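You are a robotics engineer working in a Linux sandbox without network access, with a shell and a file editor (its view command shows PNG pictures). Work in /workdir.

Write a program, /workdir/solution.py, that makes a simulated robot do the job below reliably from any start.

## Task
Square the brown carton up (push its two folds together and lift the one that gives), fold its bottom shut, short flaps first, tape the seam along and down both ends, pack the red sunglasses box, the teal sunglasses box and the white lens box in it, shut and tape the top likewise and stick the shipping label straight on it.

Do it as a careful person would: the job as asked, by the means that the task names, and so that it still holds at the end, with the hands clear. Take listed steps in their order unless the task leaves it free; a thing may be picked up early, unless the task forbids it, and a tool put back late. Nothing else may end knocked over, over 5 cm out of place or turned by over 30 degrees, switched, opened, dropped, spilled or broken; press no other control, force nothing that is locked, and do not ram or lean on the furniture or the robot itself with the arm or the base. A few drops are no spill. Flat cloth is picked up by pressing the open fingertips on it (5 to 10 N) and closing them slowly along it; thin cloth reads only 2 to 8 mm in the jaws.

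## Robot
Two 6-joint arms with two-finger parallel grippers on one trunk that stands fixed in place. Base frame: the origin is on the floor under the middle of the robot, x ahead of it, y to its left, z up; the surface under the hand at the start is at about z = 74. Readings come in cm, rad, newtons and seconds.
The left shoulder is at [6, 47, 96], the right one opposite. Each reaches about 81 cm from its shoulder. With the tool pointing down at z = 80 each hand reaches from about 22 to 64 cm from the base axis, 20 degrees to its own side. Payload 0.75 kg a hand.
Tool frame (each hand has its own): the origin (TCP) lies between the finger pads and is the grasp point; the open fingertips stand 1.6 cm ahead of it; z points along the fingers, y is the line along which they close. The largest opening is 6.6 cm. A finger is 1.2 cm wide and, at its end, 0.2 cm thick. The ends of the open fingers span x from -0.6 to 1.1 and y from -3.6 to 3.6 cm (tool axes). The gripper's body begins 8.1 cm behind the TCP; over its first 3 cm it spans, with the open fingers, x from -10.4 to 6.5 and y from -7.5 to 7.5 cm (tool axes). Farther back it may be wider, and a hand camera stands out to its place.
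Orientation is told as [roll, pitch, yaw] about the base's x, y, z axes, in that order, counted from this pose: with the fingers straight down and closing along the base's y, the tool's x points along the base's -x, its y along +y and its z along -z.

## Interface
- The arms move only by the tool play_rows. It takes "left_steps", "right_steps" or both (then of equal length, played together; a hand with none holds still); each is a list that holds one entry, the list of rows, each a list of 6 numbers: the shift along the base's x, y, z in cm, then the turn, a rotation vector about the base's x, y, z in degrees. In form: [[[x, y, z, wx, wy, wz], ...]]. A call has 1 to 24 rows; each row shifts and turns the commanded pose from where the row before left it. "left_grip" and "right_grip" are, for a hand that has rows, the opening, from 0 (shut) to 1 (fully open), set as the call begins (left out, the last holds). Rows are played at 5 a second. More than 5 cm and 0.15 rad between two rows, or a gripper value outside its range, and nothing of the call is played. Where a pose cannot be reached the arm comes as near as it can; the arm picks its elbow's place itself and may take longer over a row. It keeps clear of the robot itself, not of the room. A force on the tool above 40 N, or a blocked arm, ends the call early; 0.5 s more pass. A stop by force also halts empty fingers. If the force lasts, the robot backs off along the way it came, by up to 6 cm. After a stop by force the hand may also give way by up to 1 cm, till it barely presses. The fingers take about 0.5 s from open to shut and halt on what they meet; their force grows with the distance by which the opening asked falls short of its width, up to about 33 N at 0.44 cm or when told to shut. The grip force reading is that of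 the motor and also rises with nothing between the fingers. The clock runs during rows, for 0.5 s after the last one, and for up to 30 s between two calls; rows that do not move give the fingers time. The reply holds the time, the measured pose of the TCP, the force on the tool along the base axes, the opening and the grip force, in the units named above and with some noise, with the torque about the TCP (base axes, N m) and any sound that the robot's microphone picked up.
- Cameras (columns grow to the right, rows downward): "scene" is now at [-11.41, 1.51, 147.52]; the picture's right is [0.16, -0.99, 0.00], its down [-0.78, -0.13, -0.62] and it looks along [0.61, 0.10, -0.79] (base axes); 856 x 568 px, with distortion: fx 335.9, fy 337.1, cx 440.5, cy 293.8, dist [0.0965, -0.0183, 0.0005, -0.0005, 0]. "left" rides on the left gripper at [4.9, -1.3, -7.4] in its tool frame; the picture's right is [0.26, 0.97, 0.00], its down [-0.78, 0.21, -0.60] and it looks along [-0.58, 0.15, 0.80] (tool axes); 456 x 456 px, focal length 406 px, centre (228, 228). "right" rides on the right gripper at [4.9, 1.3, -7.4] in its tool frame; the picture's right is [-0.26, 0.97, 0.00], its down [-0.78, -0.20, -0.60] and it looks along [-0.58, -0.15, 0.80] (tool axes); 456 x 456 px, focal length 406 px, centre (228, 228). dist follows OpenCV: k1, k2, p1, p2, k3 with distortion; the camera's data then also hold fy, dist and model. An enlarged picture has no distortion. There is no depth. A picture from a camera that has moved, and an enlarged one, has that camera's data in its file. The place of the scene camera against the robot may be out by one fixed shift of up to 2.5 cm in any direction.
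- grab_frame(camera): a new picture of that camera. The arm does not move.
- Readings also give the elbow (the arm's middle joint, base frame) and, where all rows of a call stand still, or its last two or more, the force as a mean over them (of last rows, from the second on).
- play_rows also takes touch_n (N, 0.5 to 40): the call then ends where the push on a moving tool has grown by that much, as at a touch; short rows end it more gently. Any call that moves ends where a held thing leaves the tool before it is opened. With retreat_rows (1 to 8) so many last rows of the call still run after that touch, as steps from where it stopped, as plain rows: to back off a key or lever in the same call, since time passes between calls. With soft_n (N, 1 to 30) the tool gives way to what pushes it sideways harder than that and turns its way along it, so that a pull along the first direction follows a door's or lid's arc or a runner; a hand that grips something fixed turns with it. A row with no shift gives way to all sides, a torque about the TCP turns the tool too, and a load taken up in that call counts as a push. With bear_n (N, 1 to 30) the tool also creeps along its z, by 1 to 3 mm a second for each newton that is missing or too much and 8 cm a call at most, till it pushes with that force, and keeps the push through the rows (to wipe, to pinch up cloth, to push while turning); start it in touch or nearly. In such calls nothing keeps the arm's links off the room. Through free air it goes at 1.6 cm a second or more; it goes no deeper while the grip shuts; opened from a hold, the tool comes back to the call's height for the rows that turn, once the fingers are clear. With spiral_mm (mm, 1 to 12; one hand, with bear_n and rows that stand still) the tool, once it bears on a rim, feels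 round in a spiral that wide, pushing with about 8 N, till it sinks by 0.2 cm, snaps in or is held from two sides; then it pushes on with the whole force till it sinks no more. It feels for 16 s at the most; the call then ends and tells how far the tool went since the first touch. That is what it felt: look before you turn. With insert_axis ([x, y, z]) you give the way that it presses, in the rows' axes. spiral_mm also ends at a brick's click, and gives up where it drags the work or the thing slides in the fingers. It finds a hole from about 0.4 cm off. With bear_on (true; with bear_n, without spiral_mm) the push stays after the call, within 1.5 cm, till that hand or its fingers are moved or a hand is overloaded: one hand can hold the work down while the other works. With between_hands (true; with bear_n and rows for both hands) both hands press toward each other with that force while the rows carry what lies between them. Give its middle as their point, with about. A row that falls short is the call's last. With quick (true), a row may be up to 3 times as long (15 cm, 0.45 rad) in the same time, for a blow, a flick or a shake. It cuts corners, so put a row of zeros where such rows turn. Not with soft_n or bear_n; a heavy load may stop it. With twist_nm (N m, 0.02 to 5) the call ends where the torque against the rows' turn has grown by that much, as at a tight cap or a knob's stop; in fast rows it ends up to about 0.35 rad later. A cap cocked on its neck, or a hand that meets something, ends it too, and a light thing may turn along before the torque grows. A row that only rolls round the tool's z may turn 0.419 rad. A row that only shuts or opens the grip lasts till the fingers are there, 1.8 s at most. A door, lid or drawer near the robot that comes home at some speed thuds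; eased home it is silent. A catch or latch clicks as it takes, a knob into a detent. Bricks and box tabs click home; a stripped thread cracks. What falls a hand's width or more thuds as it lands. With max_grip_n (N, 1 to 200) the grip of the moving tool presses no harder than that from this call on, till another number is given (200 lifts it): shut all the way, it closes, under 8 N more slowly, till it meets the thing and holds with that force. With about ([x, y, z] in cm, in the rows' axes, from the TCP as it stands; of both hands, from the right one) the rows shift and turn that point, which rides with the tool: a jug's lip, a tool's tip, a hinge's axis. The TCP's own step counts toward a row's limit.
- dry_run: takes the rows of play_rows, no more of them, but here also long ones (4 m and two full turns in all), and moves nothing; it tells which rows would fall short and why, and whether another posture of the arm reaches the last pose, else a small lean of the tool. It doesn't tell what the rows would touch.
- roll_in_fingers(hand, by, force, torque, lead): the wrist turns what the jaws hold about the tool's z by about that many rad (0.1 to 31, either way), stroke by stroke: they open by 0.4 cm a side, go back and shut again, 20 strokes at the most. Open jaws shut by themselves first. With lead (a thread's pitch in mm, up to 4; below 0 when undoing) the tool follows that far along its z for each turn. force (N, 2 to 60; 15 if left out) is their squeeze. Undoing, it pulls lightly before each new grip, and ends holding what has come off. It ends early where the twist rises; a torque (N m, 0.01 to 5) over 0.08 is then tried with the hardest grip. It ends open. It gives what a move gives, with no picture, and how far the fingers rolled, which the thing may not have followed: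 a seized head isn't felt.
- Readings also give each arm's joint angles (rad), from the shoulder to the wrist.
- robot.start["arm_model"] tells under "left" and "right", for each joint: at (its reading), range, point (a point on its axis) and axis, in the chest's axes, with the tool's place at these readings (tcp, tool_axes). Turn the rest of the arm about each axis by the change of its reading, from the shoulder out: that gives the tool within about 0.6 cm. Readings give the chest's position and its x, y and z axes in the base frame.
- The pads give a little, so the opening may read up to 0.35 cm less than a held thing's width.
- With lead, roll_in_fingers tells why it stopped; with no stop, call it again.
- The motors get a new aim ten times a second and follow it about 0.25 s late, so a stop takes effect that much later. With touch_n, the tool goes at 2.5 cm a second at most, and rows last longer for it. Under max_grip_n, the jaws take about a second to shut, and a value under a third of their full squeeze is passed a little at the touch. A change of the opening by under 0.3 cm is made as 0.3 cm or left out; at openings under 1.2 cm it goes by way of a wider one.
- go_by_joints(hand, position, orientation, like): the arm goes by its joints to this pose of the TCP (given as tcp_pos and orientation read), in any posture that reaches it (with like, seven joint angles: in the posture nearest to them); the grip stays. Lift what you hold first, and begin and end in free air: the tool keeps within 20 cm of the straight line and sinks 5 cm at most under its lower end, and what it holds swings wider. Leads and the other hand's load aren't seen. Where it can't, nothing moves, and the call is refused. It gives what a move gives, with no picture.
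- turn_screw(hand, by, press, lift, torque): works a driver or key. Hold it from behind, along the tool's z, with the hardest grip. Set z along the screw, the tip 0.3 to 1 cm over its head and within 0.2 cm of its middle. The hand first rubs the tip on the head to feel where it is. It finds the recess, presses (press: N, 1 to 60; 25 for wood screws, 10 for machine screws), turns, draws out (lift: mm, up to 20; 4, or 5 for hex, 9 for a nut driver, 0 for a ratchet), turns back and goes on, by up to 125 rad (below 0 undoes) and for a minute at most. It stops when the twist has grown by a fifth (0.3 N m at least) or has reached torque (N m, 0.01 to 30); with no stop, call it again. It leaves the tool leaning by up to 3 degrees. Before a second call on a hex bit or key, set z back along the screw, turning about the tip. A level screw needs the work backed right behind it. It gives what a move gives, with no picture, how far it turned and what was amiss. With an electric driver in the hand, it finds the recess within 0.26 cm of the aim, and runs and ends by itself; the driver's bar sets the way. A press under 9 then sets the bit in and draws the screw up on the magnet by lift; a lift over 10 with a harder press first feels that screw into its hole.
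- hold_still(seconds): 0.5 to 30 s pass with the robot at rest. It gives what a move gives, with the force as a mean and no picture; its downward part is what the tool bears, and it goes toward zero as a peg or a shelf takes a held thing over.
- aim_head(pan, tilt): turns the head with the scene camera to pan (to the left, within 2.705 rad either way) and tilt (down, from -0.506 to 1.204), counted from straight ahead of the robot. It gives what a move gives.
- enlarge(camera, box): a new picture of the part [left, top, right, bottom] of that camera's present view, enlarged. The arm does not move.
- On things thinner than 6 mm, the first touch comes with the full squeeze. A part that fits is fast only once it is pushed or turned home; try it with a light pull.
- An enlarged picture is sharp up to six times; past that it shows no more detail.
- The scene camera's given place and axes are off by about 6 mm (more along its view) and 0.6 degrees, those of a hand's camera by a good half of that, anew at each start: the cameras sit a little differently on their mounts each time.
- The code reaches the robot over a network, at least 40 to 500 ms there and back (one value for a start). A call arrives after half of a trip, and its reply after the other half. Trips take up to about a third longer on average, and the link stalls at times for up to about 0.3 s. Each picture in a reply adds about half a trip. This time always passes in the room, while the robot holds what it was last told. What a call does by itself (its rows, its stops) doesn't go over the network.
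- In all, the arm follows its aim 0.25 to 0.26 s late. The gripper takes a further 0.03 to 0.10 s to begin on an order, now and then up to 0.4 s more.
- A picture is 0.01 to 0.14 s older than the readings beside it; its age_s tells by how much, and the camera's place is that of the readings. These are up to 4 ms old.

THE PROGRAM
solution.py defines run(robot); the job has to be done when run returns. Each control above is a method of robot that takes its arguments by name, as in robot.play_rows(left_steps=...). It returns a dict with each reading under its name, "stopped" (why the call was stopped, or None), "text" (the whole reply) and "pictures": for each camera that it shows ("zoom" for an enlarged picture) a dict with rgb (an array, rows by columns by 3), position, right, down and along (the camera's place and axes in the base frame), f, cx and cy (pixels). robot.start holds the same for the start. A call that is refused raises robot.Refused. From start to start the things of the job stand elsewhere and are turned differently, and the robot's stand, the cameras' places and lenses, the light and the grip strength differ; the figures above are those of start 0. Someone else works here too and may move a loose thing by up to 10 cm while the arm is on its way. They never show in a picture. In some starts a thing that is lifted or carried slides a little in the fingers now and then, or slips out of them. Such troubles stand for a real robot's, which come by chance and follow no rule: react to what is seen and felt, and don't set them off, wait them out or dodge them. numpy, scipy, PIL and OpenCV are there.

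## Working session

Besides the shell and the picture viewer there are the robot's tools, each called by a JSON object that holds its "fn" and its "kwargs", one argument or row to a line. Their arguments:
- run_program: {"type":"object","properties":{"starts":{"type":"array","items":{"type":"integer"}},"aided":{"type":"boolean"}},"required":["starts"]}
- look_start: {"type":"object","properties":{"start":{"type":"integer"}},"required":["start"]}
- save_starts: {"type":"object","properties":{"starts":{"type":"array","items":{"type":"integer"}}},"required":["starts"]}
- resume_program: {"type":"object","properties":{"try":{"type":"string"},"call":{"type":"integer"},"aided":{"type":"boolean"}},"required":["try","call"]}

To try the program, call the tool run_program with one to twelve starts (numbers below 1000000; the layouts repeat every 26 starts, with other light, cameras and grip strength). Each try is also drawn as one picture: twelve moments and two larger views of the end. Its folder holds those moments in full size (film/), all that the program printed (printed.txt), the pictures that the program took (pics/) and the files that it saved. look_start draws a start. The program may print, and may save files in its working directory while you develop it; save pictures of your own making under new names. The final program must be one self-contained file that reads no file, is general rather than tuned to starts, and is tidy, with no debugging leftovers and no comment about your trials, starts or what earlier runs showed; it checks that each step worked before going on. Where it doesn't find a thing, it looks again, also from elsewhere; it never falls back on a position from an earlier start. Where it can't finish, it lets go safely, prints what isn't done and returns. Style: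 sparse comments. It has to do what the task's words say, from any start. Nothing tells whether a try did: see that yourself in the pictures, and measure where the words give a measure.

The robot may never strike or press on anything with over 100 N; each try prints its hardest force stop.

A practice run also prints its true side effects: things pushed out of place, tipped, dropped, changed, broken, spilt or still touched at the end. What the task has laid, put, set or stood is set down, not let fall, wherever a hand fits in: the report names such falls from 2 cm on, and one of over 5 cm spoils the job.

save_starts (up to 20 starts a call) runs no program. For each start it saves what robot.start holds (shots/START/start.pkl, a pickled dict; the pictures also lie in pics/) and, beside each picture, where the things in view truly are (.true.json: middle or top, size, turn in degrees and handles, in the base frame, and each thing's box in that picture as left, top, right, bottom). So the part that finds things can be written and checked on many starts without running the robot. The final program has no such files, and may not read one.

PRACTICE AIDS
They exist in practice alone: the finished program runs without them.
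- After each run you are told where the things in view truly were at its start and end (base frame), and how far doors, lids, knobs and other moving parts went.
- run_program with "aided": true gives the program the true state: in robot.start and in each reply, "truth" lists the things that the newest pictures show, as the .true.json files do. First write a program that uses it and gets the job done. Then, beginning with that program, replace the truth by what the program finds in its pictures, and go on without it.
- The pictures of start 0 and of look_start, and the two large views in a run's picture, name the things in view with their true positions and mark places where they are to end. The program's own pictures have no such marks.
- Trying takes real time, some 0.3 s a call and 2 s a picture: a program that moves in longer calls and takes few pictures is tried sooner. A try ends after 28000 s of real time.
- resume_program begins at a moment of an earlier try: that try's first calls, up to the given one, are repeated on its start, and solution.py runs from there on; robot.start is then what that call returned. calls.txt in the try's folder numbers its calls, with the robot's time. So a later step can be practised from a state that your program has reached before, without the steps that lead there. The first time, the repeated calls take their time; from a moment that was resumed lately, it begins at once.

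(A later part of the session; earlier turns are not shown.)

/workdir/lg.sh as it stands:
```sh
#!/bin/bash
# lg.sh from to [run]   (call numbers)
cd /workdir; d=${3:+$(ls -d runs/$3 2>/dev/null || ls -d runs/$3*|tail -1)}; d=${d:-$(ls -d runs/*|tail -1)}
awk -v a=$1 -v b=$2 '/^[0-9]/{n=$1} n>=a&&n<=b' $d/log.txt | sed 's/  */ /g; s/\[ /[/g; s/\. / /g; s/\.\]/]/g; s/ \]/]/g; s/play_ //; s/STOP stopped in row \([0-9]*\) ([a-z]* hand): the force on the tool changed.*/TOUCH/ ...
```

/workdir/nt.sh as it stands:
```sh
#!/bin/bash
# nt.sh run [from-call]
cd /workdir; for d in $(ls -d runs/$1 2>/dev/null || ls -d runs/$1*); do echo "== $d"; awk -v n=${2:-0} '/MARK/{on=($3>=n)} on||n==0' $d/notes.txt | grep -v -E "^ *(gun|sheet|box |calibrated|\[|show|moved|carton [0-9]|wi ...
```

View /workdir/tmp/m.png

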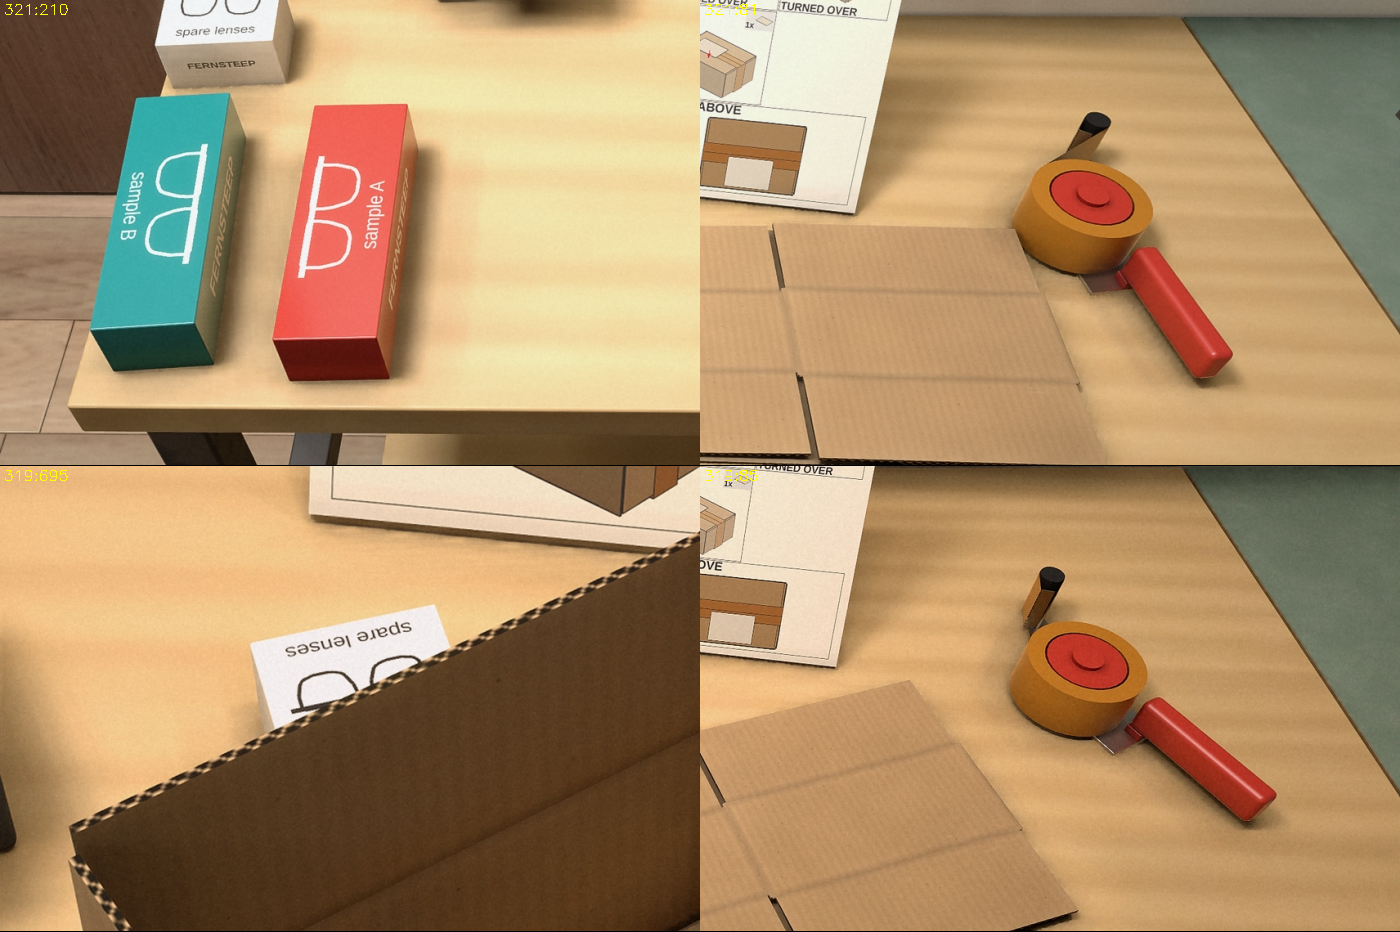

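```bash
cd /workdir && ls runs/103_start14/film; cat runs/103_start14/printed.txt | tail -5; python3 -c "
import cv2,glob
for s in (13,14,17,18,20,22,24,16):
    im=cv2.imread('runs/103_start%d/film.png'%s); print(im.shape)
"; python3 tmp/pp.py 4 450 103.13:9999 103.14:9999 103.17:9999 103.18:9999 103.20:9999 103.22:9999 103.24:9999 103.16:9999
```

```text
00_0s.png
01_96s.png
02_190s.png
03_282s.png
04_429s.png
05_677s.png
06_992s.png
07_1199s.png
08_1444s.png
09_1691s.png
10_1947s.png
11_2062s.png
UNDONE [] cpu 81
(1000, 1280, 3)
(1000, 1280, 3)
(1000, 1280, 3)
(1000, 1280, 3)
(1000, 1280, 3)
(1000, 1280, 3)
(1000, 1280, 3)
(1000, 1280, 3)
```

View /workdir/tmp/m.png

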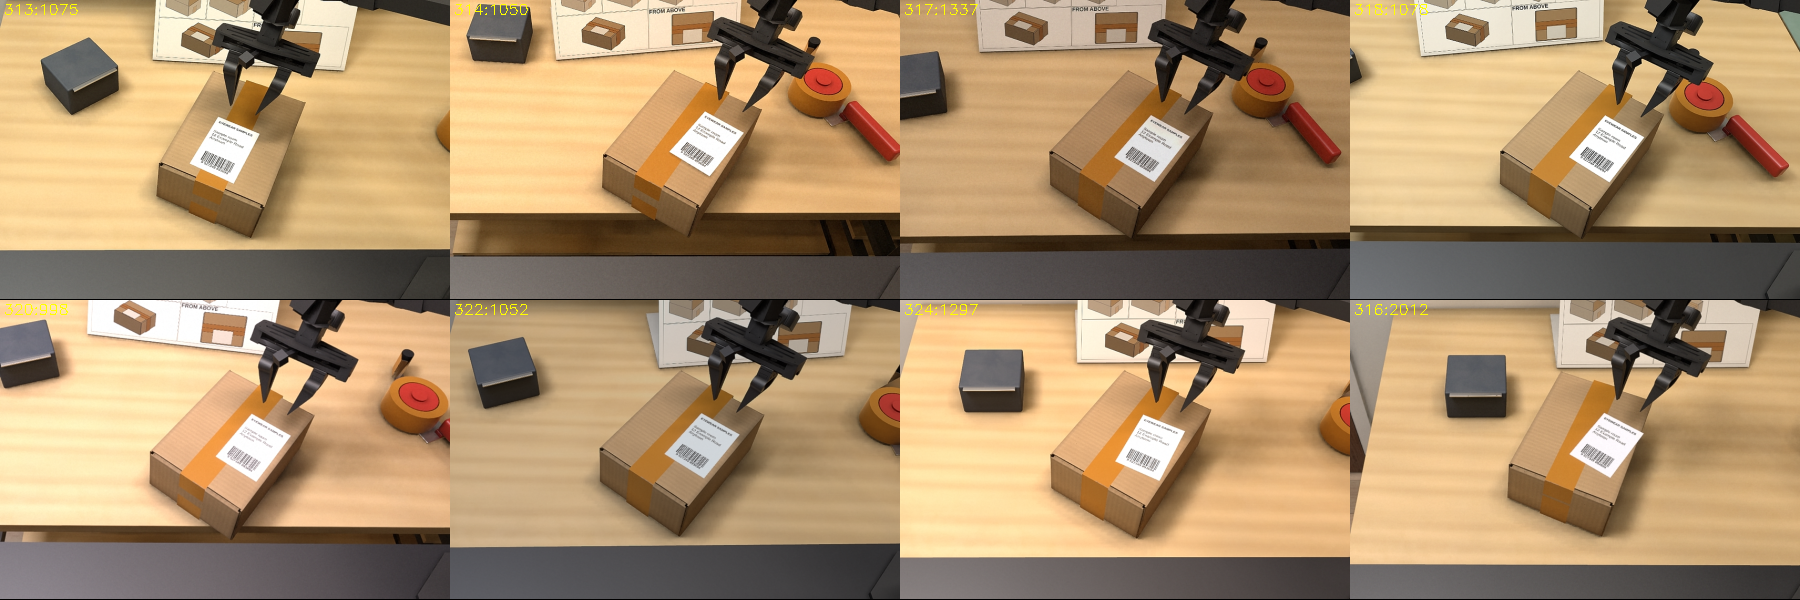

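View /workdir/runs/103_start14/film.png

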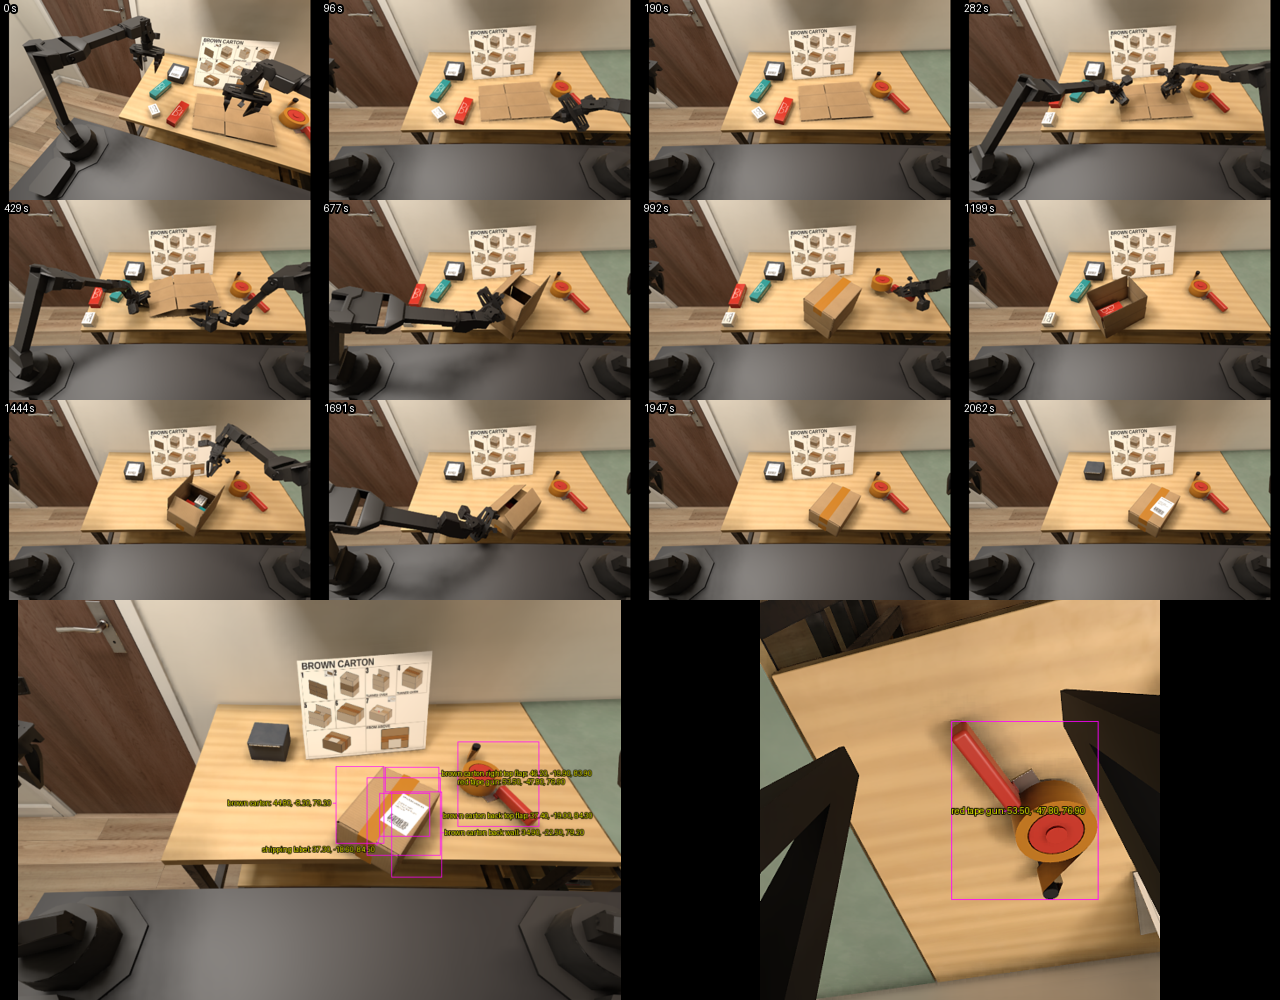

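```bash
cd /workdir && cat src/60_tape.py; sed -n '/^GUN\b\|^GUN,\|^GUN =/,$p' src/20_things.py
```

```text
    # ------------------------------------------------------------ the tape

    def take_gun(self):
        rig = self.rig
        gun, options = self.items["gun"], []
        for twist in range(-12, 13, 4) if gun.roll == 0 else ():
            at = gun.at(*GUN_GRIP), turn(EZ, twist) @ gun.axes @ GUN_TAKEN
            options.append((abs(twist) / 25, [shifted(at, z * EZ) for z in (15, 9, 0)]))
        path = self.plan("right", options, self.around("gun"), 4.6)
        self.enter("right", path[1:], 4.6)
        if self.reach_down("right", path[2], 7) and norm(self.eye.hub_error(self.eye.zoom(gun.centre, 20), gun)) < 1.2:
            rig.settle("right", path[2][0])
            rig.grip("right", 0, max_grip_n=200)
            note("gap gun", rig.gap("right"))
        if abs(rig.gap("right") - GUN_HANDLE[1]) > 0.7:
            rig.grip("right", 4.6)
            rig.nudge("right", 9 * EZ, speed=4)
            raise Trouble("the tape gun isn't where it was")
        self.gun_place = self.gun_place or (gun, rig.aim["right"])
        del self.items["gun"]
        self.source["right"] = None
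        rig.nudge("right", 15 * EZ, speed=4)
        middle, axes = gun_in_hand(GUN_HOLD)
        rig.load["right"] = np.c_[middle + GUN_BALLS[:, :3] @ axes.T, GUN_BALLS[:, 3]]

    def return_gun(self):
        rig, (gun, at) = self.rig, self.gun_place
        self.enter("right", [shifted(at, 15 * EZ), at])
        rig.move({"right": shifted(at, 6 * EZ)}, speed=4)
        rig.move({"right": at}, speed=2)
        self.eye.show("gun down", gun.centre, 16)
        rig.grip("right", 4.6)
        rig.load["right"], self.items["gun"] = NO_LOAD, gun
        rig.nudge("right", 10 * EZ, speed=4)

    def gun_astray(self):
        self.find_gun()
        gun, home = self.items["gun"], self.gun_place[0] if self.gun_place else self.items["gun"]
        return gun.roll != 0 or norm(gun.centre - home.centre) > 4.5 or abs(wrap(gun.yaw - home.yaw)) > 24

    def fetch_gun(self):
        """Draws a fallen gun toward its place by the handle, and rolls it toward the side that it has to lie on."""
        rig, gun, blocks = self.rig, self.items["gun"], self.around("gun")
        home = self.gun_place[0] if self.gun_place else gun
        rolls = {0: [0], 90: [45], -90: [-45], 180: [255, 105]}[gun.roll]
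        options = []
        for share, yaw, roll in product((1, 0.7, 0.4), range(-180, 181, 30), rolls):
            turning = wrap(home.yaw - gun.yaw) + yaw
            way = [resting_gun(gun.centre + t * share * (home.centre - gun.centre), gun.yaw + s * turning, gun.roll, gun.rise)
                   for t, s in ((0, 0), (0.35, 0.1), (0.7, 0.4), (0.9, 0.7), (1, 1))]
            rolled = [resting_gun(way[-1].centre, way[-1].yaw, r, gun.rise) for r in np.linspace(gun.roll, roll, 3)[1:]]
            room = min(distance(g.centre + GUN_BALLS[:, :3] @ g.axes.T, b).min() for g in way[2:] + rolled for b in blocks) - 3
            for x, lean, q, aside in product((-5.5, -9), range(-45, 46, 15), (1, -1), (0, -18, 18)) if abs(turning) < 200 else ():
                grasp = vec(x, -1.7, 0), gun.axes.T @ tool(sin(lean) * heading(gun.yaw) - cos(lean) * EZ, q * gun.axes[:, 2 if gun.rise else 1])
                path = [gun.held(grasp, 9), gun.held(grasp)] + [g.held(grasp, 2.5) for g in way] + [g.held(grasp, 1) for g in rolled]
                path[:3] = [(p, turn(gun.axes[:, 0], aside) @ R) for p, R in path[:3]]
                cost = 3 * (1 - share) + abs(yaw) / (150 if gun.roll else 40) + max(0, 2 - room) + abs(lean - 10) / 60 - x / 8 + abs(aside) / 12
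                options.append((cost, path + [backed(path[-1], 7)], (share, yaw, roll, x, lean, q, aside)))
        path, _ = self.plan("right", options, blocks, 5.0)
        self.done.append("fetch")
        self.enter("right", path, OPEN)
        if self.reach_down("right", path[1], 6):
            del self.items["gun"]
            rig.grip("right", 0, max_grip_n=200)
            note("gap gun", rig.gap("right"))
            if rig.gap("right") > 1:
                rig.move({"right": path[2:-1]}, speed=6, turning=20)
            rig.grip("right", OPEN)
        rig.move({"right": backed(rig.aim["right"], 8)}, speed=5)

    def hold_seam(self, stroke):
        """Presses both long flaps shut with the left fingers, near the end that is taped last."""
        rig, (way, across, _) = self.rig, stroke.axes.T
        gun = np.vstack([rig.balls("right", stroke.pose(x, 0, 1, stroke.TOP), 2.2) for x in (-13, -7, -2)])
        options = []
        for lean, q, x in product((20, 30, 40, 50), (1, -1), (7, 8.5, 10)):
            R = tool(-cos(lean) * EZ - sin(lean) * way, q * across)
            options.append((lean / 60 + (x - 7) / 6, [tip(stroke.place(x, 0, z), R) for z in (9, 3, 0)]))
        hold = self.plan("left", options, self.around("carton"), OPEN, [gun])
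        self.enter("left", hold, OPEN)
        rig.move({"left": hold[1]}, speed=5)
        rig.move({"left": shifted(hold[2], 0.5 * EZ)}, speed=3, gaps={"left": 4.0})
        rig.move({"left": shifted(hold[2], -2.2 * EZ)}, speed=3, gaps={"left": 3.0})
        if rig.tip("left")[2] > stroke.origin[2] + 1.5:
            raise Trouble("the long flaps don't go down")

    def keep_track(self):
        """Follows the carton, whose flaps are shut now, if it has given way to a hand."""
        K = self.carton
        K.flaps = dict.fromkeys(FLAPS, 90.0)
        q = self.eye.carton_moved(K, 0.7)
        if q:
            self.carton = Carton(level(q, K.middle[2]), heading(q[2]), EZ, K.corner, K.flaps)
        return self.carton

    def beside(self, stroke):
        """The left hand's way to hold the carton down beside the seam."""
        rig, (way, across, _) = self.rig, stroke.axes.T
        gun = np.vstack([rig.balls("right", pose) for pose in stroke.path()[3:]])
        options = []
        for lean, aside, q, x in product((20, 30, 40, 50), range(-30, 31, 15), (1, -1), (-3, 0, 3, 6)):
            R = tool(-cos(lean) * EZ + sin(lean) * across + sin(aside) * way, q * way)
            options.append((lean / 80 + abs(aside) / 60, [tip(stroke.place(x, -6.3, z), R) for z in (6.5, 0)]))
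        return self.plan("left", options, self.around("carton"), 4.0, [gun])

    def lay_tape(self, stroke):
        """Rolls up one end, along the seam and down the other end. Weak jaws give way early, so they lean on the ends further."""
        rig, end = self.rig, stroke.END
        weakness = np.clip(33 - rig.state["right_gripper_force"], 0, 6)
        more = np.minimum(weakness * vec(0.16, 0.04) + 0.6 * self.bare, (2.7, 1.4))
        self.hold_seam(stroke)
        stroke.lay_on(self.keep_track())
        beside = self.beside(stroke)
        path = stroke.path()
        self.enter("right", [shifted(path[0], vec(-10, -14, 0))] + path)
        rig.move({"right": path[0]}, speed=10)
        stroke.look()
        stroke.step(0, -6)
        stroke.go(-end - 2, stroke.DOWN, stroke.steepest())
        stroke.wall(1, more[0], -0.2, 1.2, 2.2, 3.2)
        stroke.follow(self.keep_track())
        stroke.go(-10.6, 2.3, stroke.TOP)
        for x in (-10.8, -10.8, -11.3, -8, -5.5, -3):
            stroke.along(x)
        rig.move({"left": [shifted(rig.aim["left"], 4 * EZ), shifted(rig.aim["left"], 8 * EZ + 2 * stroke.axes[:, 0])]}, speed=6)
        self.enter("left", beside, 4.0)
        rig.move({"left": shifted(beside[1], -1.4 * EZ)}, speed=4)
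        stroke.follow(self.keep_track())
        for x in (-3, 0, 3, 6, 9, 11, 11.5):
            stroke.along(x)
        stroke.step(0, 4.5)
        stroke.go(end + 1.8, 2, stroke.NEAR)
        stroke.go(end + 1.5, -2, stroke.NEAR)
        stroke.wall(-1, more[1], -1, stroke.DOWN)
        stroke.step(2.5, 0)
        stroke.step(0, 14)
        self.eye.show("taped", stroke.origin, 20)
        rig.nudge("left", 6 * EZ, speed=6)
        self.rest("left")
        rig.move({"right": [stroke.pose(x, 0, 9, rise) for x, rise in ((8, 45), (0, 70), (-12, 90))]}, speed=10, turning=20)

    def tape_seen(self, stroke):
        """Where there is tape: along the seam, down the near end and down the far end."""
        way, across, _ = stroke.axes.T
        view, end = self.eye.zoom(stroke.origin, 20), Carton.LONG + Carton.BOARD
        found = self.eye.tape_on(view, [stroke.place(x, 0, 0) for x in range(-11, 12, 2)] + [stroke.place(end, 0, -z) for z in (1, 3)], across)
        if found.sum() > 6:
            view = self.peek("right", stroke.place(-end, 0, -2), unit(EZ - way), 24)
        found = np.r_[found, self.eye.tape_on(view, [stroke.place(-end, 0, -z) for z in (1, 3)], across) & (found.sum() > 6)]
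        note("tape", found.astype(int))
        return found

    # ------------------------------------------------------------ moving the shut carton

    def clasp(self, steps, swings):
        """Takes the carton by its ends, between two finger pads, and carries it through the steps.

        Each gives the point between the pads, the carton's turn about the upright and the part of the hands' roll."""
        K, rig, ends = self.carton, self.rig, self.ends("short")
        axis = np.cross(EZ, K.b * np.sign(K.b[0]))

        def options(side):
            _, u, _ = K.hinge(*ends[side])
            for first, swing, q in product(range(-60, 16, 15), swings, (1, -1)):
                R = tool(sin(50) * u - cos(50) * EZ, q * (cos(50) * u + sin(50) * EZ))
                path = []
                for p, yaw, part in steps:
                    S = turn(EZ, yaw) @ turn(axis, first + part * swing) @ R
                    path.append(tip(p - 12.36 * turn(EZ, yaw) @ u + OPEN / 2 * q * S[:, 1], S))
                cost = (swings[0] - swing) / 50 + abs(first + 0.4 * swings[0]) / 100
                ready = [shifted(path[0], 4 * EZ - 5.5 * u), shifted(path[0], -2.5 * u)]
                yield cost, ready + path + [shifted(path[-1], -4.5 * turn(EZ, yaw) @ u)], u, (first, swing, q)

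        plan = self.pair(options, self.around("carton"), OPEN)
        paths, inward = ({s: plan[s][i] for s in SIDES} for i in (0, 1))
        self.approach(paths, OPEN)
        rig.move({s: paths[s][1] for s in SIDES}, speed=6)
        for s in SIDES:
            rig.settle(s, paths[s][1][0])
        spans = []
        while len(spans) < 3 or spans[-3] - spans[-1] > 0.5 or spans[-1] > 2.5:
            if spans and spans[-1] < 5 and min(-rig.force(s) @ inward[s] for s in SIDES) > 19:
                break
            if len(spans) > 10:
                raise Trouble("the carton isn't between the hands")
            rig.move({s: shifted(rig.aim[s], (0.5 if spans else 1.5) * inward[s]) for s in SIDES}, speed=3)
            spans.append(sum((paths[s][2][0] - rig.pose(s)[0]) @ inward[s] for s in SIDES))
        lag = {s: rig.aim[s][0] - paths[s][2][0] for s in SIDES}
        for i, (_, yaw, _) in enumerate(steps[1:] + steps[-1:]):
            rig.move({s: shifted(paths[s][3 + i], turn(EZ, yaw) @ lag[s]) for s in SIDES}, speed=4, turning=15)
            self.eye.show("clasp %d" % i, K.middle, 24)
        rig.move({s: [shifted(rig.aim[s], z * EZ - 3 * turn(EZ, steps[-1][1]) @ inward[s]) for z in (3, 7)] for s in SIDES})

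    def shift(self, goal):
        K = self.carton
        start, end, yaw = K.top - 3 * EZ, goal.top - 3 * EZ, wrap(goal.yaw - K.yaw, 180)
        self.clasp([(start, 0, 0), (start + 2.5 * EZ, 0, 0), (end + 2.5 * EZ, yaw, 0), (end, yaw, 0)], (0,))
        self.carton = Carton(goal.middle, heading(K.yaw + yaw), EZ, K.corner, K.flaps)

    def tip_over(self, place, yaw):
        """Lifts the carton by a top corner of each end and rolls it onto its side, where it then lies at about this place and turn."""
        K = self.carton
        twist, back = wrap(yaw - K.yaw, 180), K.b * np.sign(K.b[0])
        away = turn(EZ, twist) @ back
        axis, edge = np.cross(EZ, away), level(place, TABLE) - 9.6 * away
        start = K.top - 6.3 * back - 2.3 * EZ
        over = [edge + turn(axis, t - 90) @ (16.8 * away + 15.2 * EZ) for t in (32, 45, 60, 76, 90)]
        steps = [(start, 0, 0), (start + 4 * EZ, 0, 0.25), (level((start + over[0]) / 2, over[0][2] + 1.5), twist / 2, 0.6), (over[0] + 1.5 * EZ, twist, 1)]
        self.clasp(steps + [(p, twist, 1) for p in over[1:]], (75, 60, 45, 30))
        self.carton = Carton.lying(edge + 13.6 * away, azimuth(away) - 90, 90, True)
GUN, GUN_HANDLE = (30.7, 12.5, 5.8), (12.2, 2.3, 3.2)
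GUN_PARTS = [((-9.2, -1.7, 0), (12.4, 2.4, 3.4)), ((3.8, 1.0, 0), (10.6, 10.6, 5.8)), ((10, -3.6, 0), (10.8, 5.4, 5.8))]
GUN_BALLS = np.array([(x, -1.7, 0, 1.8) for x in (-14, -10)] + [(3.8 + 2.6 * cos(t), 1 + 2.6 * sin(t), 0, 3.2) for t in range(0, 360, 60)]
                     + [(x, y, z, 1.6) for x, y in ((7, -4.5), (10.5, -3.5), (13.8, -4.6)) for z in (-1.5, 1.5)])
ROLLER, ROLLER_RADIUS = vec(14.2, -5.1, 0), 1.3

# The gun's head sinks in the fingers until its handle rests against the hand.
GUN_GRIP, GUN_TAKEN, GUN_HELD = vec(-4.2, -1.7, -0.5), leaning(0, 37, 180), leaning(0, 49, 180)
GUN_HOLD = vec(-0.8, -0.3, -2, 0)


def gun_skin():
    """Spots on the gun that its side plate leaves bare: place, normal times area, and 1 for the orange tape or 0 for red."""
    spots = [(*(vec(x, -1.7, 0) + k * out + t * along), *(k * area * unit(out)), 0) for x in np.linspace(-14.7, -3.7, 10) for k, t in product((-1, 1), repeat=2)
             for out, along, area in ((1.15 * EY, 0.9 * EZ, 2.0), (1.6 * EZ, 0.65 * EY, 1.4))]
    for middle, radius, count in ((vec(3.8, 1, 0), 5.35, 24), (ROLLER, ROLLER_RADIUS, 6)):
        spots += [(*(middle + radius * heading(t) + z * EZ), *(2.2 * heading(t)), 1) for t in range(0, 360, 360 // count) for z in (-1.8, 0, 1.8)]
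    for k, (radius, count, area, tape) in product((1, -1), ((4.7, 24, 1.9, 1), (3.1, 12, 2.5, 0), (1.4, 6, 2.3, 0))):
        bare = [t for t in range(0, 360, 360 // count) if k > 0 or radius * sin(t) > 1.3]
        spots += [(*(vec(3.8, 1, 2.4 * k) + radius * heading(t)), 0, 0, k * area, tape) for t in bare]
    return np.array(spots)


# The ways in which the gun comes to rest: its roll about the handle, and the rise of its head.
GUN_SKIN, GUN_RESTS = gun_skin(), ((0, 0), (-90, 20.6), (90, 6.9), (180, 0))


def resting_gun(p, yaw, roll=0, rise=0):
    gun = Item(p, yaw, GUN)
    gun.axes, gun.roll, gun.rise = gun.axes @ turn(EY, -rise) @ turn(EX, roll), roll, rise
    gun.centre[2] = TABLE + 0.5 * abs(cos(roll)) - (GUN_SKIN[:, :3] @ gun.axes[2]).min()
    return gun


def gun_blocks(centre, axes):
    return [block(centre + axes @ at, axes, size) for at, size in GUN_PARTS]


def gun_in_hand(holds):
    """The gun's middle and axes in the tool's. A hold gives its slip along and across the handle, its swing, and how far it pries the jaws."""
    along, across, swing, pry = np.transpose(holds)
    axes = GUN_HELD.T @ Rotation.from_rotvec(np.radians(np.stack([-0.72 * pry, swing, pry], -1))).as_matrix()
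    return -np.einsum("...ij,...j->...i", axes, GUN_GRIP + np.stack([along, 0.15 + 0.02 * pry, across], -1)), axes


class Stroke:
    """Leads the gun's roller along a seam by sight: x runs along the seam from its middle, y across it and z up.

    The rise is the gun's angle to the table. On the top it stands right over its roller; at the ends it gives in the jaws like a spring."""
    END = Carton.LONG + Carton.BOARD + ROLLER_RADIUS
    FAR, TOP, NEAR, DOWN = 100, 80, 30, -5.8

    def __init__(self, eye, carton):
        self.eye, self.rig = eye, eye.rig
        self.hold, self.aim = GUN_HOLD, vec(-self.END - 3, 0, 5, self.FAR)
        self.lay_on(carton)

    def lay_on(self, carton):
        way = carton.a * np.sign(carton.a @ heading(SEAM))
        self.origin, self.axes = carton.top, np.column_stack([way, np.cross(EZ, way), EZ])

    def place(self, x, y, z):
        return self.origin + self.axes @ (x, y, z)

    def pose(self, x, y, z, rise, pry=0.0):
        middle, axes = gun_in_hand([*self.hold[:3], pry])
        R = self.axes @ np.array([[-cos(rise), -sin(rise), 0], [0, 0, 1], [-sin(rise), cos(rise), 0]]) @ axes.T
        return self.place(x, y, z) - R @ (middle + axes @ ROLLER), R

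    def path(self):
        e = self.END
        return [self.pose(*self.aim), self.pose(-e, 0, self.DOWN, self.FAR), *(self.pose(x, 0, 1, self.TOP) for x in (-e, -3, 4, e)),
                *(self.pose(e + 1, 0, z, self.NEAR) for z in (1, self.DOWN))]

    def steepest(self):
        """The greatest rise that the arm reaches at the far end; there the roller meets the wall near the end of its tape."""
        places = (-self.END - 2, 0, self.DOWN + 2), (1 - self.END, 0, 3)
        return next((r for r in range(114, self.FAR, -2) if all(postures("right", *self.pose(*p, r))[1] > 0.6 for p in places)), self.FAR)

    @property
    def at(self):
        (p, R), (middle, axes) = self.rig.pose("right"), gun_in_hand(self.hold)
        return (p + R @ (middle + axes @ ROLLER) - self.origin) @ self.axes

    def look(self):
        before = self.at
        self.hold = self.eye.gun_held(self.hold)
        self.aim[:3] += self.at - before

    def follow(self, carton):
        before = self.at
        self.lay_on(carton)
        self.aim[0] += self.at[0] - before[0]

    def step(self, dx, dz, rise=None):
        """Shifts the roller and steers it back onto the seam."""
        x, y, z, last = self.aim
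        self.aim = vec(x + dx, np.clip(y - np.clip(0.6 * self.at[1], -0.6, 0.6), -2, 2), z + dz, rise or last)
        pose = self.pose(*self.aim, self.hold[3])
        if postures("right", *pose)[1] < -1:
            raise NoWay("the seam runs out of reach")
        self.rig.move({"right": pose}, speed=3.5, turning=12)
        if rise:
            self.look()

    def go(self, x, z, rise=None):
        for gain in (1, 0.8, 0.7, 0.7):
            self.step(gain * (x - self.at[0]), gain * (z - self.at[2]), rise)
            if norm((self.at - (x, 0, z)) / (1, 1, 1.4)) < 0.6:
                return

    def along(self, x):
        """Rolls on the top with a part of the arm's weight."""
        self.step(np.clip(x - self.at[0], -1, 4), self.at[2] + 0.5 - self.aim[2], self.TOP)
        if self.at[2] < -1.5:
            raise Trouble("the roller has left the top")

    def wall(self, way, more, *heights):
        """Leans on the end wall that lies this way until the jaws begin to give, and some more; then rolls to each height, or until it tops the wall."""
        rig, free = self.rig, self.rig.gap("right")
        for _ in range(14):
            if rig.gap("right") < free + 0.09 and abs(self.at[0]) > self.END - 1.8:
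                self.step(0.5 * way, 0)
        if more:
            self.step(more * way, 0)
        x = self.at[0]
        note("press", round(more, 2), round(rig.gap("right") - free, 2), rig.state["right_gripper_force"])
        self.eye.show("wall", self)
        for z in heights:
            up = np.sign(z - self.at[2])
            for _ in range(12):
                if up * (z - self.at[2]) > 0.2 and (self.at[2] < 1.2 or rig.gap("right") > free + 0.03):
                    self.step(0.5 * (x - self.at[0]), up * np.clip(0.7 * abs(z - self.at[2]), 0.6, 1.5))


LABEL, LABEL_HEIGHT, FEEDER = (11.4, 7.6, 0), TABLE + 7.5, (14.4, 12, 7.6)
```

```bash
cd /workdir && W=150 ./nt.sh 103_start16 | grep -v -E "^ (plan|pair|pinch|left|right|push|lift|gap|inside)" | sed 's/| truth.*//' | awk 'NR>14' | head -120 | cut -c1-140
```

```text
 park red left [0 0 -1] [55.75 21.5 76.1] 0
 TROUBLE 243 the red box isn't where it was
@247 LOOK 250 lies [40.7 -28.8 -90.1 2 0 0 0 0] 
 park red left [0 0 -1] [55.75 21.5 76.1] 0
@275 LOOK 278 lies [40.7 -28.8 -90.2 2 0 0 0 0] 
@300 LOOK 306 lies [45.5 -20.3 -84.1 2 0 0 0 0] 
@314 LOOK 317 lies [45.5 -20.4 -84.1 2 0 0 0 0] 
@371 LOOK 377 z88 [40 -5.6 -56.8 27.8 -0.7 3.2 3.5 3] 
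@377 LOOK 380 z88 [39.9 -5.6 -56.7 26.9 -0.7 2.1 2.5 -1] 
@397 LOOK 401 z88 [37.3 -14.8 -37.6 87.8 2.1 -3.9 0.3 0] 
@411 LOOK 415 z88 [36.6 -14.4 -37.9 88.4 40 52 0.3 -1.5] 
@427 LOOK 431 z88 [36.2 -14.1 -38.6 88.6 77.2 88.3 0.8 -1.6] 
@451 LOOK 456 z88 [35.6 -14.1 -39.8 90.7 84 90.3 2 41.3] 
@473 LOOK 478 z88 [34.4 -13.6 -44.1 87.9 88.1 88.2 41.2 35.1] 
@489 LOOK 495 z88 [35.2 -12.9 -45 88.1 88.6 90 54.2 55.1] 
@495 LOOK 498 z88 [35.1 -12.9 -45.5 89 -19.9 89.3 58 55.2] 
 tape [0 0 0 0 0 0 0 0 0 0 0 0 0 0 0 0]
 held [-0.63 -0.61 -0.08 -1.03] 0.7286558161155843
 held [-0.75 -0.51 -1.03 -0.83] 0.5979255794696757
 press 0.96 0.16 21.0
 held [-0.11 -0.82 -1.18 -1.52] 0.5521249823677552
 WALL 538 aim [-10.1 -1.24 -5.28 114] free [-11.71 -0 -8] true [-11.71 -0 -8] rise 113 axis [-0.01 1 0.04]
 held [-0.64 -0.6 -0.74 -1.64] 0.7657190365656708
 held [-0.63 -0.62 -0.54 -1.54] 0.7631537208373194
 held [-0.79 -0.57 -0.4 -1.13] 0.7452693670626281
 held [-0.61 -0.65 -0.77 -1.65] 0.7488682381451287
 held [-0.79 -0.74 -0.23 -1.19] 0.7135474701897504
 held [-0.7 -0.67 -0.59 -1.13] 0.7018187766479889
 held [-0.69 -0.67 -0.44 -0.92] 0.6767932838658962
 held [-0.49 -0.61 -1 -1.5] 0.6957476870247293
 held [-0.8 -0.42 -1.26 -1.1] 0.689469924442997
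 held [-0.74 -0.55 -0.83 -0.95] 0.6945200379047335
 held [-0.93 -0.5 -0.72 -0.8] 0.6865920378154379
 held [-0.38 -0.56 -1.36 -1.68] 0.6761735841112899
 held [-1.05 -0.4 -0.93 -0.45] 0.6612536081084892
 held [-0.39 -0.56 -0.99 -1.58] 0.6411787742939479
 held [-0.65 -0.55 -0.73 -1.42] 0.6280365760195287
 held [-1.13 -0.45 0.33 -0.51] 0.7439527675670669
 TROUBLE 589 the seam runs out of reach
@607 LOOK 610 z88 [33.9 -13.1 -44.1 89 90 90 90 90] 
 tape [1 1 1 1 1 1 1 1 1 1 1 1 0 0 1 1]
@633 LOOK 636 z88 [38.5 -15.9 -38.6 89 90 90 90 90] 
 tape [1 1 1 1 1 1 1 1 1 1 1 1 0 0 1 1]
 held [-0.47 -0.3 0.57 -2.52] 0.7037813337074552
 held [0.96 -0.34 0.19 -0.58] 0.4963499699043072
 press 0.96 0.14 21.3
 held [0.42 -1.52 9.77 -0.67] 0.46422838227775876
 WALL 681 aim [-9.64 -1.18 -3.93 114] free [-11.73 0.09 -7.14] true [-11.73 0.09 -7.14] rise 114 axis [-0.01 1 0.04]
 held [-0.51 -0.48 -0.3 -2.58] 0.7292958090352603
 held [-0.62 -0.37 -0.58 -2.17] 0.7266625646230358
 held [-0.61 -0.54 0.23 -1.75] 0.7373304202261222
 held [-0.67 -0.39 -0.78 -1.97] 0.7260769901101062
 held [-0.84 -0.38 -0.99 -1.95] 0.6656367351379286
 held [-1.07 -0.39 -0.57 -0.61] 0.6428513266905787
 held [-0.81 -1.02 1.86 -0.79] 0.5572584470440188
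 held [-1.14 -0.25 -1.43 -1] 0.6349663311599357
 held [-1.28 -0.31 -0.85 -0.07] 0.6165050582507356
 held [-0.8 -0.39 -1.52 -1.37] 0.6461358098683699
 held [-1.18 -0.44 -0.57 0.62] 0.5928779376876002
 held [-1.12 -0.44 -0.86 -0.13] 0.6403790214099536
 held [-0.32 -0.41 1.52 5.81] 0.4027780018501644
 held [-0.86 -0.34 -1.41 -1.24] 0.6293905038610315
 held [-1.2 -0.35 -0.74 0.26] 0.6116786486296351
 held [-1.45 -0.37 2.51 9.82] 0.4040931057939749
 held [-1.14 -0.2 -0.93 -0.71] 0.6871426072055619
 held [-1.14 -0.39 -0.12 -0.19] 0.7012827820226483
 held [-0.93 -0.27 -0.73 -0.3] 0.7045212603862333
 held [-0.95 -0.28 -0.57 -0.59] 0.703474151159832
 press 0.24 0.15 21.1
 held [-0.21 -0.56 -1.46 -3.28] 0.6028717340017469
 WALL 751 aim [10.34 -0.77 -0.81 30] free [11.59 -0.06 -3.77] true [12.84 0.4 -4.02] rise 33 axis [0.02 1 0.01]
@772 LOOK 776 z88 [38.6 -16.4 -38.1 89 90 90 90 90] 
 tape [1 1 1 1 1 1 1 1 1 1 1 1 1 1 1 1]
@781 LOOK 785 z88 [38.7 -16.6 -37.9 89 90 90 90 90] 
@787 LOOK 790 z88 [38.7 -16.6 -37.9 89 90 90 90 90] 
@813 LOOK 816 lies [45.4 -10.6 -35.7 90 0 0 0 0] 
@831 LOOK 837 z79 [35.3 -3.8 -66.9 90 -0 -0 1.4 -0.8] 
@837 LOOK 840 z79 [35.2 -3.1 -68.1 90 3.9 -4.7 1.3 -0.8] 
@855 LOOK 858 z79 [32.8 -1.3 -60.3 90 0.8 -1.4 2.5 -1] 
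@886 LOOK 890 z79 [31.9 0.6 -59.9 90 3.3 -2.3 1.1 -2.3] 
@921 LOOK 926 z79 [30.8 1.8 -62.1 90 3.3 -0.5 2 -2.2] 
@945 LOOK 948 z79 [33.1 -1 -61.2 90 3.3 -0.9 0.5 -1.7] 
@976 LOOK 980 z79 [33.9 -2.3 -62 90 2.1 -1.1 1.1 -0.8] 
@984 LOOK 987 z79 [33.8 -2.3 -62.2 90 2.7 -0.2 1.9 -1.2] 
@1002 LOOK 1006 z79 [38.8 -14.5 -43.7 90 2.2 -5.4 0.1 -0.9] 
@1016 LOOK 1020 z79 [38.8 -14.7 -44.9 90 43.7 48.2 1.4 -4.3] 
@1030 LOOK 1034 z79 [38.6 -14.6 -45 90 75.3 76.8 3 -4.6] 
@1054 LOOK 1059 z79 [37.8 -14.8 -45 90 85 85 1.1 39.5] 
@1076 LOOK 1082 z79 [37.2 -14.7 -47.8 90 84.1 88 42.3 37.3] 
@1091 LOOK 1095 z79 [37.2 -14.6 -48.3 90 83.8 86.6 56 53.8] 
@1095 LOOK 1098 z79 [37.3 -14.4 -48 90 84.1 85.8 50.2 55] 
 tape [0 0 0 0 0 0 0 0 0 0 0 0 0 0 0 0]
 held [-0.45 -0.49 -0.26 -1.63] 0.7520543454242407
 held [1.04 -0.66 -1.67 -0.88] 0.4558011333602065
 held [0.65 -0.99 0.52 -0.88] 0.47223646641913974
 press 0.96 0.16 20.8
 held [-0.84 0.26 0.31 24.83] 0.49917472898727216
 WALL 1141 aim [-10.5 -1.22 -4.65 114] free [-11.93 0.04 -7.42] true [-11.93 0.04 -7.42] rise 114 axis [-0.01 1 0.04]
 held [-0.48 -0.6 -0.31 -1.58] 0.7307787371879948
 held [-0.54 -0.61 -0.03 -1.22] 0.7297706089950442
 held [-0.52 -0.57 -1.09 -1.06] 0.6966071964335896
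 held [-0.63 -0.58 -1 -0.92] 0.7051399652542052
 held [-0.05 -1 4.74 10.81] 0.3803494370177756
 held [-0.26 -0.64 -1.14 -2.48] 0.6964965800422398
 held [-0.1 -0.97 4.95 10.12] 0.3972748618198312
 held [-0.84 -0.76 0.74 -0.84] 0.643554364338376
 held [-0.25 -0.68 -0.51 -1.4] 0.6724448696300332
 held [-0.64 -0.48 -0.75 -0.81] 0.7082682569963836
 held [-1.08 -0.29 -0.36 -0.52] 0.6536496732946885
 held [-0.49 -0.31 -1.61 -1.06] 0.669839781568049
 held [-1.82 -0.31 0.65 1.08] 0.6055967320330871
 held [-1.25 -0.41 0.62 0.17] 0.5931529559606332
 held [-0.95 -0.44 1.02 -0.11] 0.7509525368818151
 held [-0.9 -0.52 0.78 -0.18] 0.7526137048339092
 held [-0.93 -0.46 1.19 -0.03] 0.751055627672151
 press 0.24 0.07 21.2
 held [-1.01 -0.34 0.49 -2.34] 0.7285139918335415
 WALL 1203 aim [11.33 -1.1 0.33 30] free [12.2 0 -2.86] true [12.65 0.03 -3.47] rise 32 axis [0.02 1 0.02]
 TROUBLE 1218 stopped in row 4 (right hand): the arm was blocked; the commanded pose is now the measured one
@1235 LOOK 1238 z79 [39 -16.9 -46.7 90 90 90 90 90] 
```

```bash
cd /workdir && sed -i 's/\^ \*(gun|sheet/^ *(held|plan|pinch|gun|sheet/' nt.sh && W=120 ./nt.sh 103_start16 1235 | grep -v -E "^ (pair|left|right|push|lift|gap|inside)" | sed 's/| truth.*//' | head -60; W=130 ./lg.sh 1200 1222 103_start16 | grep -v enlar; grep -h "press" runs/103*/notes.txt | awk '{print $4}' | sort -n | awk '{a[NR]=$1} END{for(i=1;i<=NR;i+=6) printf a[i]" "; print ""}'
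```

```text
== runs/103_start16
@1235 LOOK 1238 z79 [39 -16.9 -46.7 90 90 90 90 90] 
 tape [1 1 1 1 1 1 1 1 1 1 1 1 1 1 0 1]
@1263 LOOK 1268 z79 [38 -15.6 -37.8 90 90 90 90 90] 
 tape [1 1 1 1 1 1 1 1 1 1 1 1 1 1 0 1]
 press 0.96 0.17 21.0
 WALL 1311 aim [-11.47 -1.89 -4.42 114] free [-12.59 0.02 -7.63] true [-12.59 0.02 -7.63] rise 114 axis [-0.01 1 0.04]
 press 0.24 0.05 21.4
 WALL 1379 aim [10.88 -1.07 -1.1 30] free [11.57 -0.1 -3.36] true [12.4 0.09 -3.38] rise 31 axis [-0 1 0.02]
@1402 LOOK 1406 z79 [38.4 -15.8 -36.7 90 90 90 90 90] 
 tape [1 1 1 1 1 1 1 1 1 1 1 1 1 1 0 1]
 press 1.56 0.17 21.3
 WALL 1452 aim [-10.83 -2 -4.18 114] free [-12.84 0.25 -7.76] true [-12.84 0.25 -7.76] rise 113 axis [-0.02 1 0.03]
 press 0.24 0.08 21.1
 WALL 1517 aim [11.07 -1.43 -0.54 30] free [11.64 -0.12 -3.33] true [12.55 -0.12 -3.11] rise 31 axis [-0.01 1 0.03]
@1540 LOOK 1544 z79 [38.6 -15.6 -35.1 90 90 90 90 90] 
 tape [1 1 1 1 1 1 1 1 1 1 1 1 1 1 0 1]
 press 2.16 0.29 21.2
 WALL 1594 aim [-9.43 -2 -3.19 114] free [-10.79 0.15 -7.31] true [-10.79 0.15 -7.31] rise 114 axis [-0.02 1 0.04]
 press 0.24 0.09 20.7
 WALL 1658 aim [10.72 -1.3 0.39 30] free [11.72 -0.05 -2.87] true [11.72 -0.05 -2.87] rise 30 axis [-0.01 1 0.04]
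@1680 LOOK 1685 z79 [38.7 -15.4 -33.9 90 90 90 90 90] 
 tape [1 1 1 1 1 1 1 1 1 1 1 1 1 1 0 1]
 press 2.7 0.29 20.9
 WALL 1733 aim [-9.19 -1.81 -3.74 114] free [-10.74 -0.01 -7.15] true [-10.74 -0.01 -7.15] rise 113 axis [-0.02 1 0.04]
 press 0.24 0.07 20.3
 WALL 1796 aim [10.45 -0.9 -0.63 30] free [11.54 -0.1 -3.06] true [11.54 -0.1 -3.06] rise 30 axis [-0 1 0.03]
@1819 LOOK 1823 z79 [38.9 -15.7 -33.4 90 90 90 90 90] 
 tape [1 1 1 1 1 1 1 1 1 1 1 1 1 1 0 1]
 press 2.7 0.39 21.1
 WALL 1869 aim [-9.92 -2 -3.99 114] free [-11.5 0.06 -7.71] true [-15.82 2.29 -10.12] rise 98 axis [-0.22 0.97 0.09]
 press 0.24 0.07 21.0
 WALL 1931 aim [10.37 -1.04 0.08 30] free [11.53 -0.16 -2.66] true [11.53 -0.16 -2.66] rise 30 axis [-0 1 0.04]
@1954 LOOK 1958 z79 [39 -15.8 -32.6 90 90 90 90 90] 
 tape [1 1 1 1 1 1 1 1 1 1 1 1 1 1 0 1]
@1963 LOOK 1967 z79 [39 -15.7 -32.5 90 90 90 90 90] 
@1969 LOOK 1972 z79 [39.1 -15.8 -32.2 90 90 90 90 90] 
@2003 LOOK 2008 z79 [41.2 -14.6 -26.2 90 90 90 90 90] 
1200 R d[0.3 -0.4 0] tip[21.7 6.7 94] F[-4 10 -3] g2.2 
1201 R d[0.3 -0.4 0] tip[22 6.3 93.8] F[-4 10 -4] g2.3 
1202 R d[0.1 -0.2 0] tip[22 6.1 94] F[-4 10 -4] g2.3 
1204 R d[-0 0 1.3] tip[22.4 6 94.4] F[-1 3 -7] g2.3 
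1205 R d[-0.1 0.2 0.9] tip[22.4 6 95.3] F[-2 0 -6] g2.3 
1206 R d[-0.1 0.2 0.6] tip[22.4 6.1 96.1] F[-0 0 -6] g2.3 
1207 R d[-0.1 0.2 -1.5] tip[22.4 6.2 96.2] F[0 4 -3] g2.3 
1208 R d[-0.1 0 -1.5] tip[22.5 6.2 95.7] F[0 1 -4] g2.3 
1209 R d[-0.1 -0.1 -1.5] tip[22.5 6.1 94.7] F[0 2 -3] g2.3 
1210 R d[-0.1 -0.1 -1.5] tip[22.3 5.9 93.2] F[0 1 -2] g2.3 
1211 R d[-0 -0 -1.3] tip[22.3 5.9 91.9] F[0 1 -2] g2.3 
1212 R d[0 0 -0.6] tip[22.3 5.9 91.4] F[-0 1 -2] g2.3 
1213 R d[-1.6 1.9 -0] tip[20.8 7.7 90.7] F[2 -7 -4] g2.3 
1214 R d[-0 -0.1 13.9] tip[20.6 8.3 103.6] F[0 -6 -6] g2.3 
1215 L d[-0 -0.1 6] tip[37.8 -5.5 85.7] F[1 -0 -2] g4.0 
1216 L d[0.8 1.4 1.9] tip[38.5 -4.5 88.1] F[2 -2 -0] g4.0 
1217 L d[-11.9 55.4 15.3] tip[27.8 51.4 105.7] F[2 1 1] g4.0 
1218 R d[27.8 -32.5 6.4] tip[22.6 6.2 94.3] F[1 2 -3] g2.2 STOP stopped in row 4 (right hand): the arm was blocked
1219 {left_grip: 0.92} L d[0 0 -0] tip[27.7 51.5 105.8] F[-1 -1 -0] g6.0 
1220 R d[-0 0 7.9] tip[22.5 6.5 100.4] F[-1 -4 -6] g2.2 
1221 R d[6.6 -15.6 13.2] tip[29 -8.4 114.2] F[0 4 -4] g2.2 
1222 R d[22.9 -17.8 -6.3] tip[51.6 -26.5 107.1] F[2 1 -3] g2.2 
20.3 21.0 21.2 27.4 30.8 32.4 32.8 33.0 33.1 33.7 
```

```bash
cd /workdir && python3 tmp/pp.py 4 400 103.16:r610 103.16:r1238 103.16:r1406 103.16:r1958 103.13:r995 103.14:r985 103.20:r930 103.24:r1230; W=130 ./lg.sh 1136 1165 103_start16 | grep -v enlar
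```

```text
1136 R d[-0.2 0.5 -0] tip[55.3 -30.8 92.2] F[6 -2 -5] g2.2 
1137 R d[-0.3 0.4 -0] tip[55.1 -30.5 92.2] F[6 -3 -5] g2.2 
1138 R d[-0.3 0.4 -0] tip[54.9 -30.1 92.2] F[8 -3 -5] g2.2 
1139 R d[-0.3 0.4 -0] tip[54.6 -29.8 92.2] F[8 -3 -4] g2.3 
1140 R d[-0.6 0.7 -0] tip[54.1 -29.4 92.4] F[10 -3 -4] g2.4 
1142 R d[0 0 1.5] tip[53.9 -29.4 93.2] F[4 -4 -7] g2.4 
1143 R d[0.1 0.1 1.5] tip[54 -29.3 94.6] F[4 -3 -6] g2.4 
1144 R d[0.1 -0 1.5] tip[54.2 -29.1 96.1] F[4 -4 -7] g2.4 
1145 R d[0 -0.1 1.5] tip[54.3 -29.1 97.5] F[3 -3 -7] g2.4 
1146 R d[-0 -0.1 1.4] tip[54.3 -29.1 98.8] F[3 -2 -7] g2.4 
1147 R d[-0 -0.1 0.6] tip[54.3 -29.1 99.5] F[4 -4 -7] g2.4 
1148 R d[-0 -0.1 1] tip[54.3 -29.1 100.5] F[3 -3 -8] g2.4 
1149 R d[-0 -0.1 0.6] tip[54.1 -29 101.3] F[1 -2 -5] g2.4 
1150 R d[0.1 -0.3 0.6] tip[54 -28.8 101.9] F[0 -0 -6] g2.2 
1152 R d[-7.3 7.9 2.8] tip[47.4 -21.1 105.2] F[4 3 -3] g2.2 
1154 R d[0.1 -0.3 -2.1] tip[47.3 -21.3 103.9] F[3 3 -1] g2.2 
1156 R d[-0 -0.1 -1.3] tip[47.4 -21.4 103.9] F[3 1 7] g2.2 
1158 R d[-0.2 -0.6 -0.1] tip[47.2 -21.9 103.9] F[4 3 8] g2.2 
1160 R d[-2.2 2.2 -0.1] tip[45.4 -20 103.9] F[4 0 6] g2.2 
1162 R d[-2.3 2.4 -0] tip[43 -17.6 103.9] F[3 2 4] g2.2 
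1164 R d[-1.5 1.7 0] tip[41.3 -15.9 103.9] F[2 0 3] g2.2 
```

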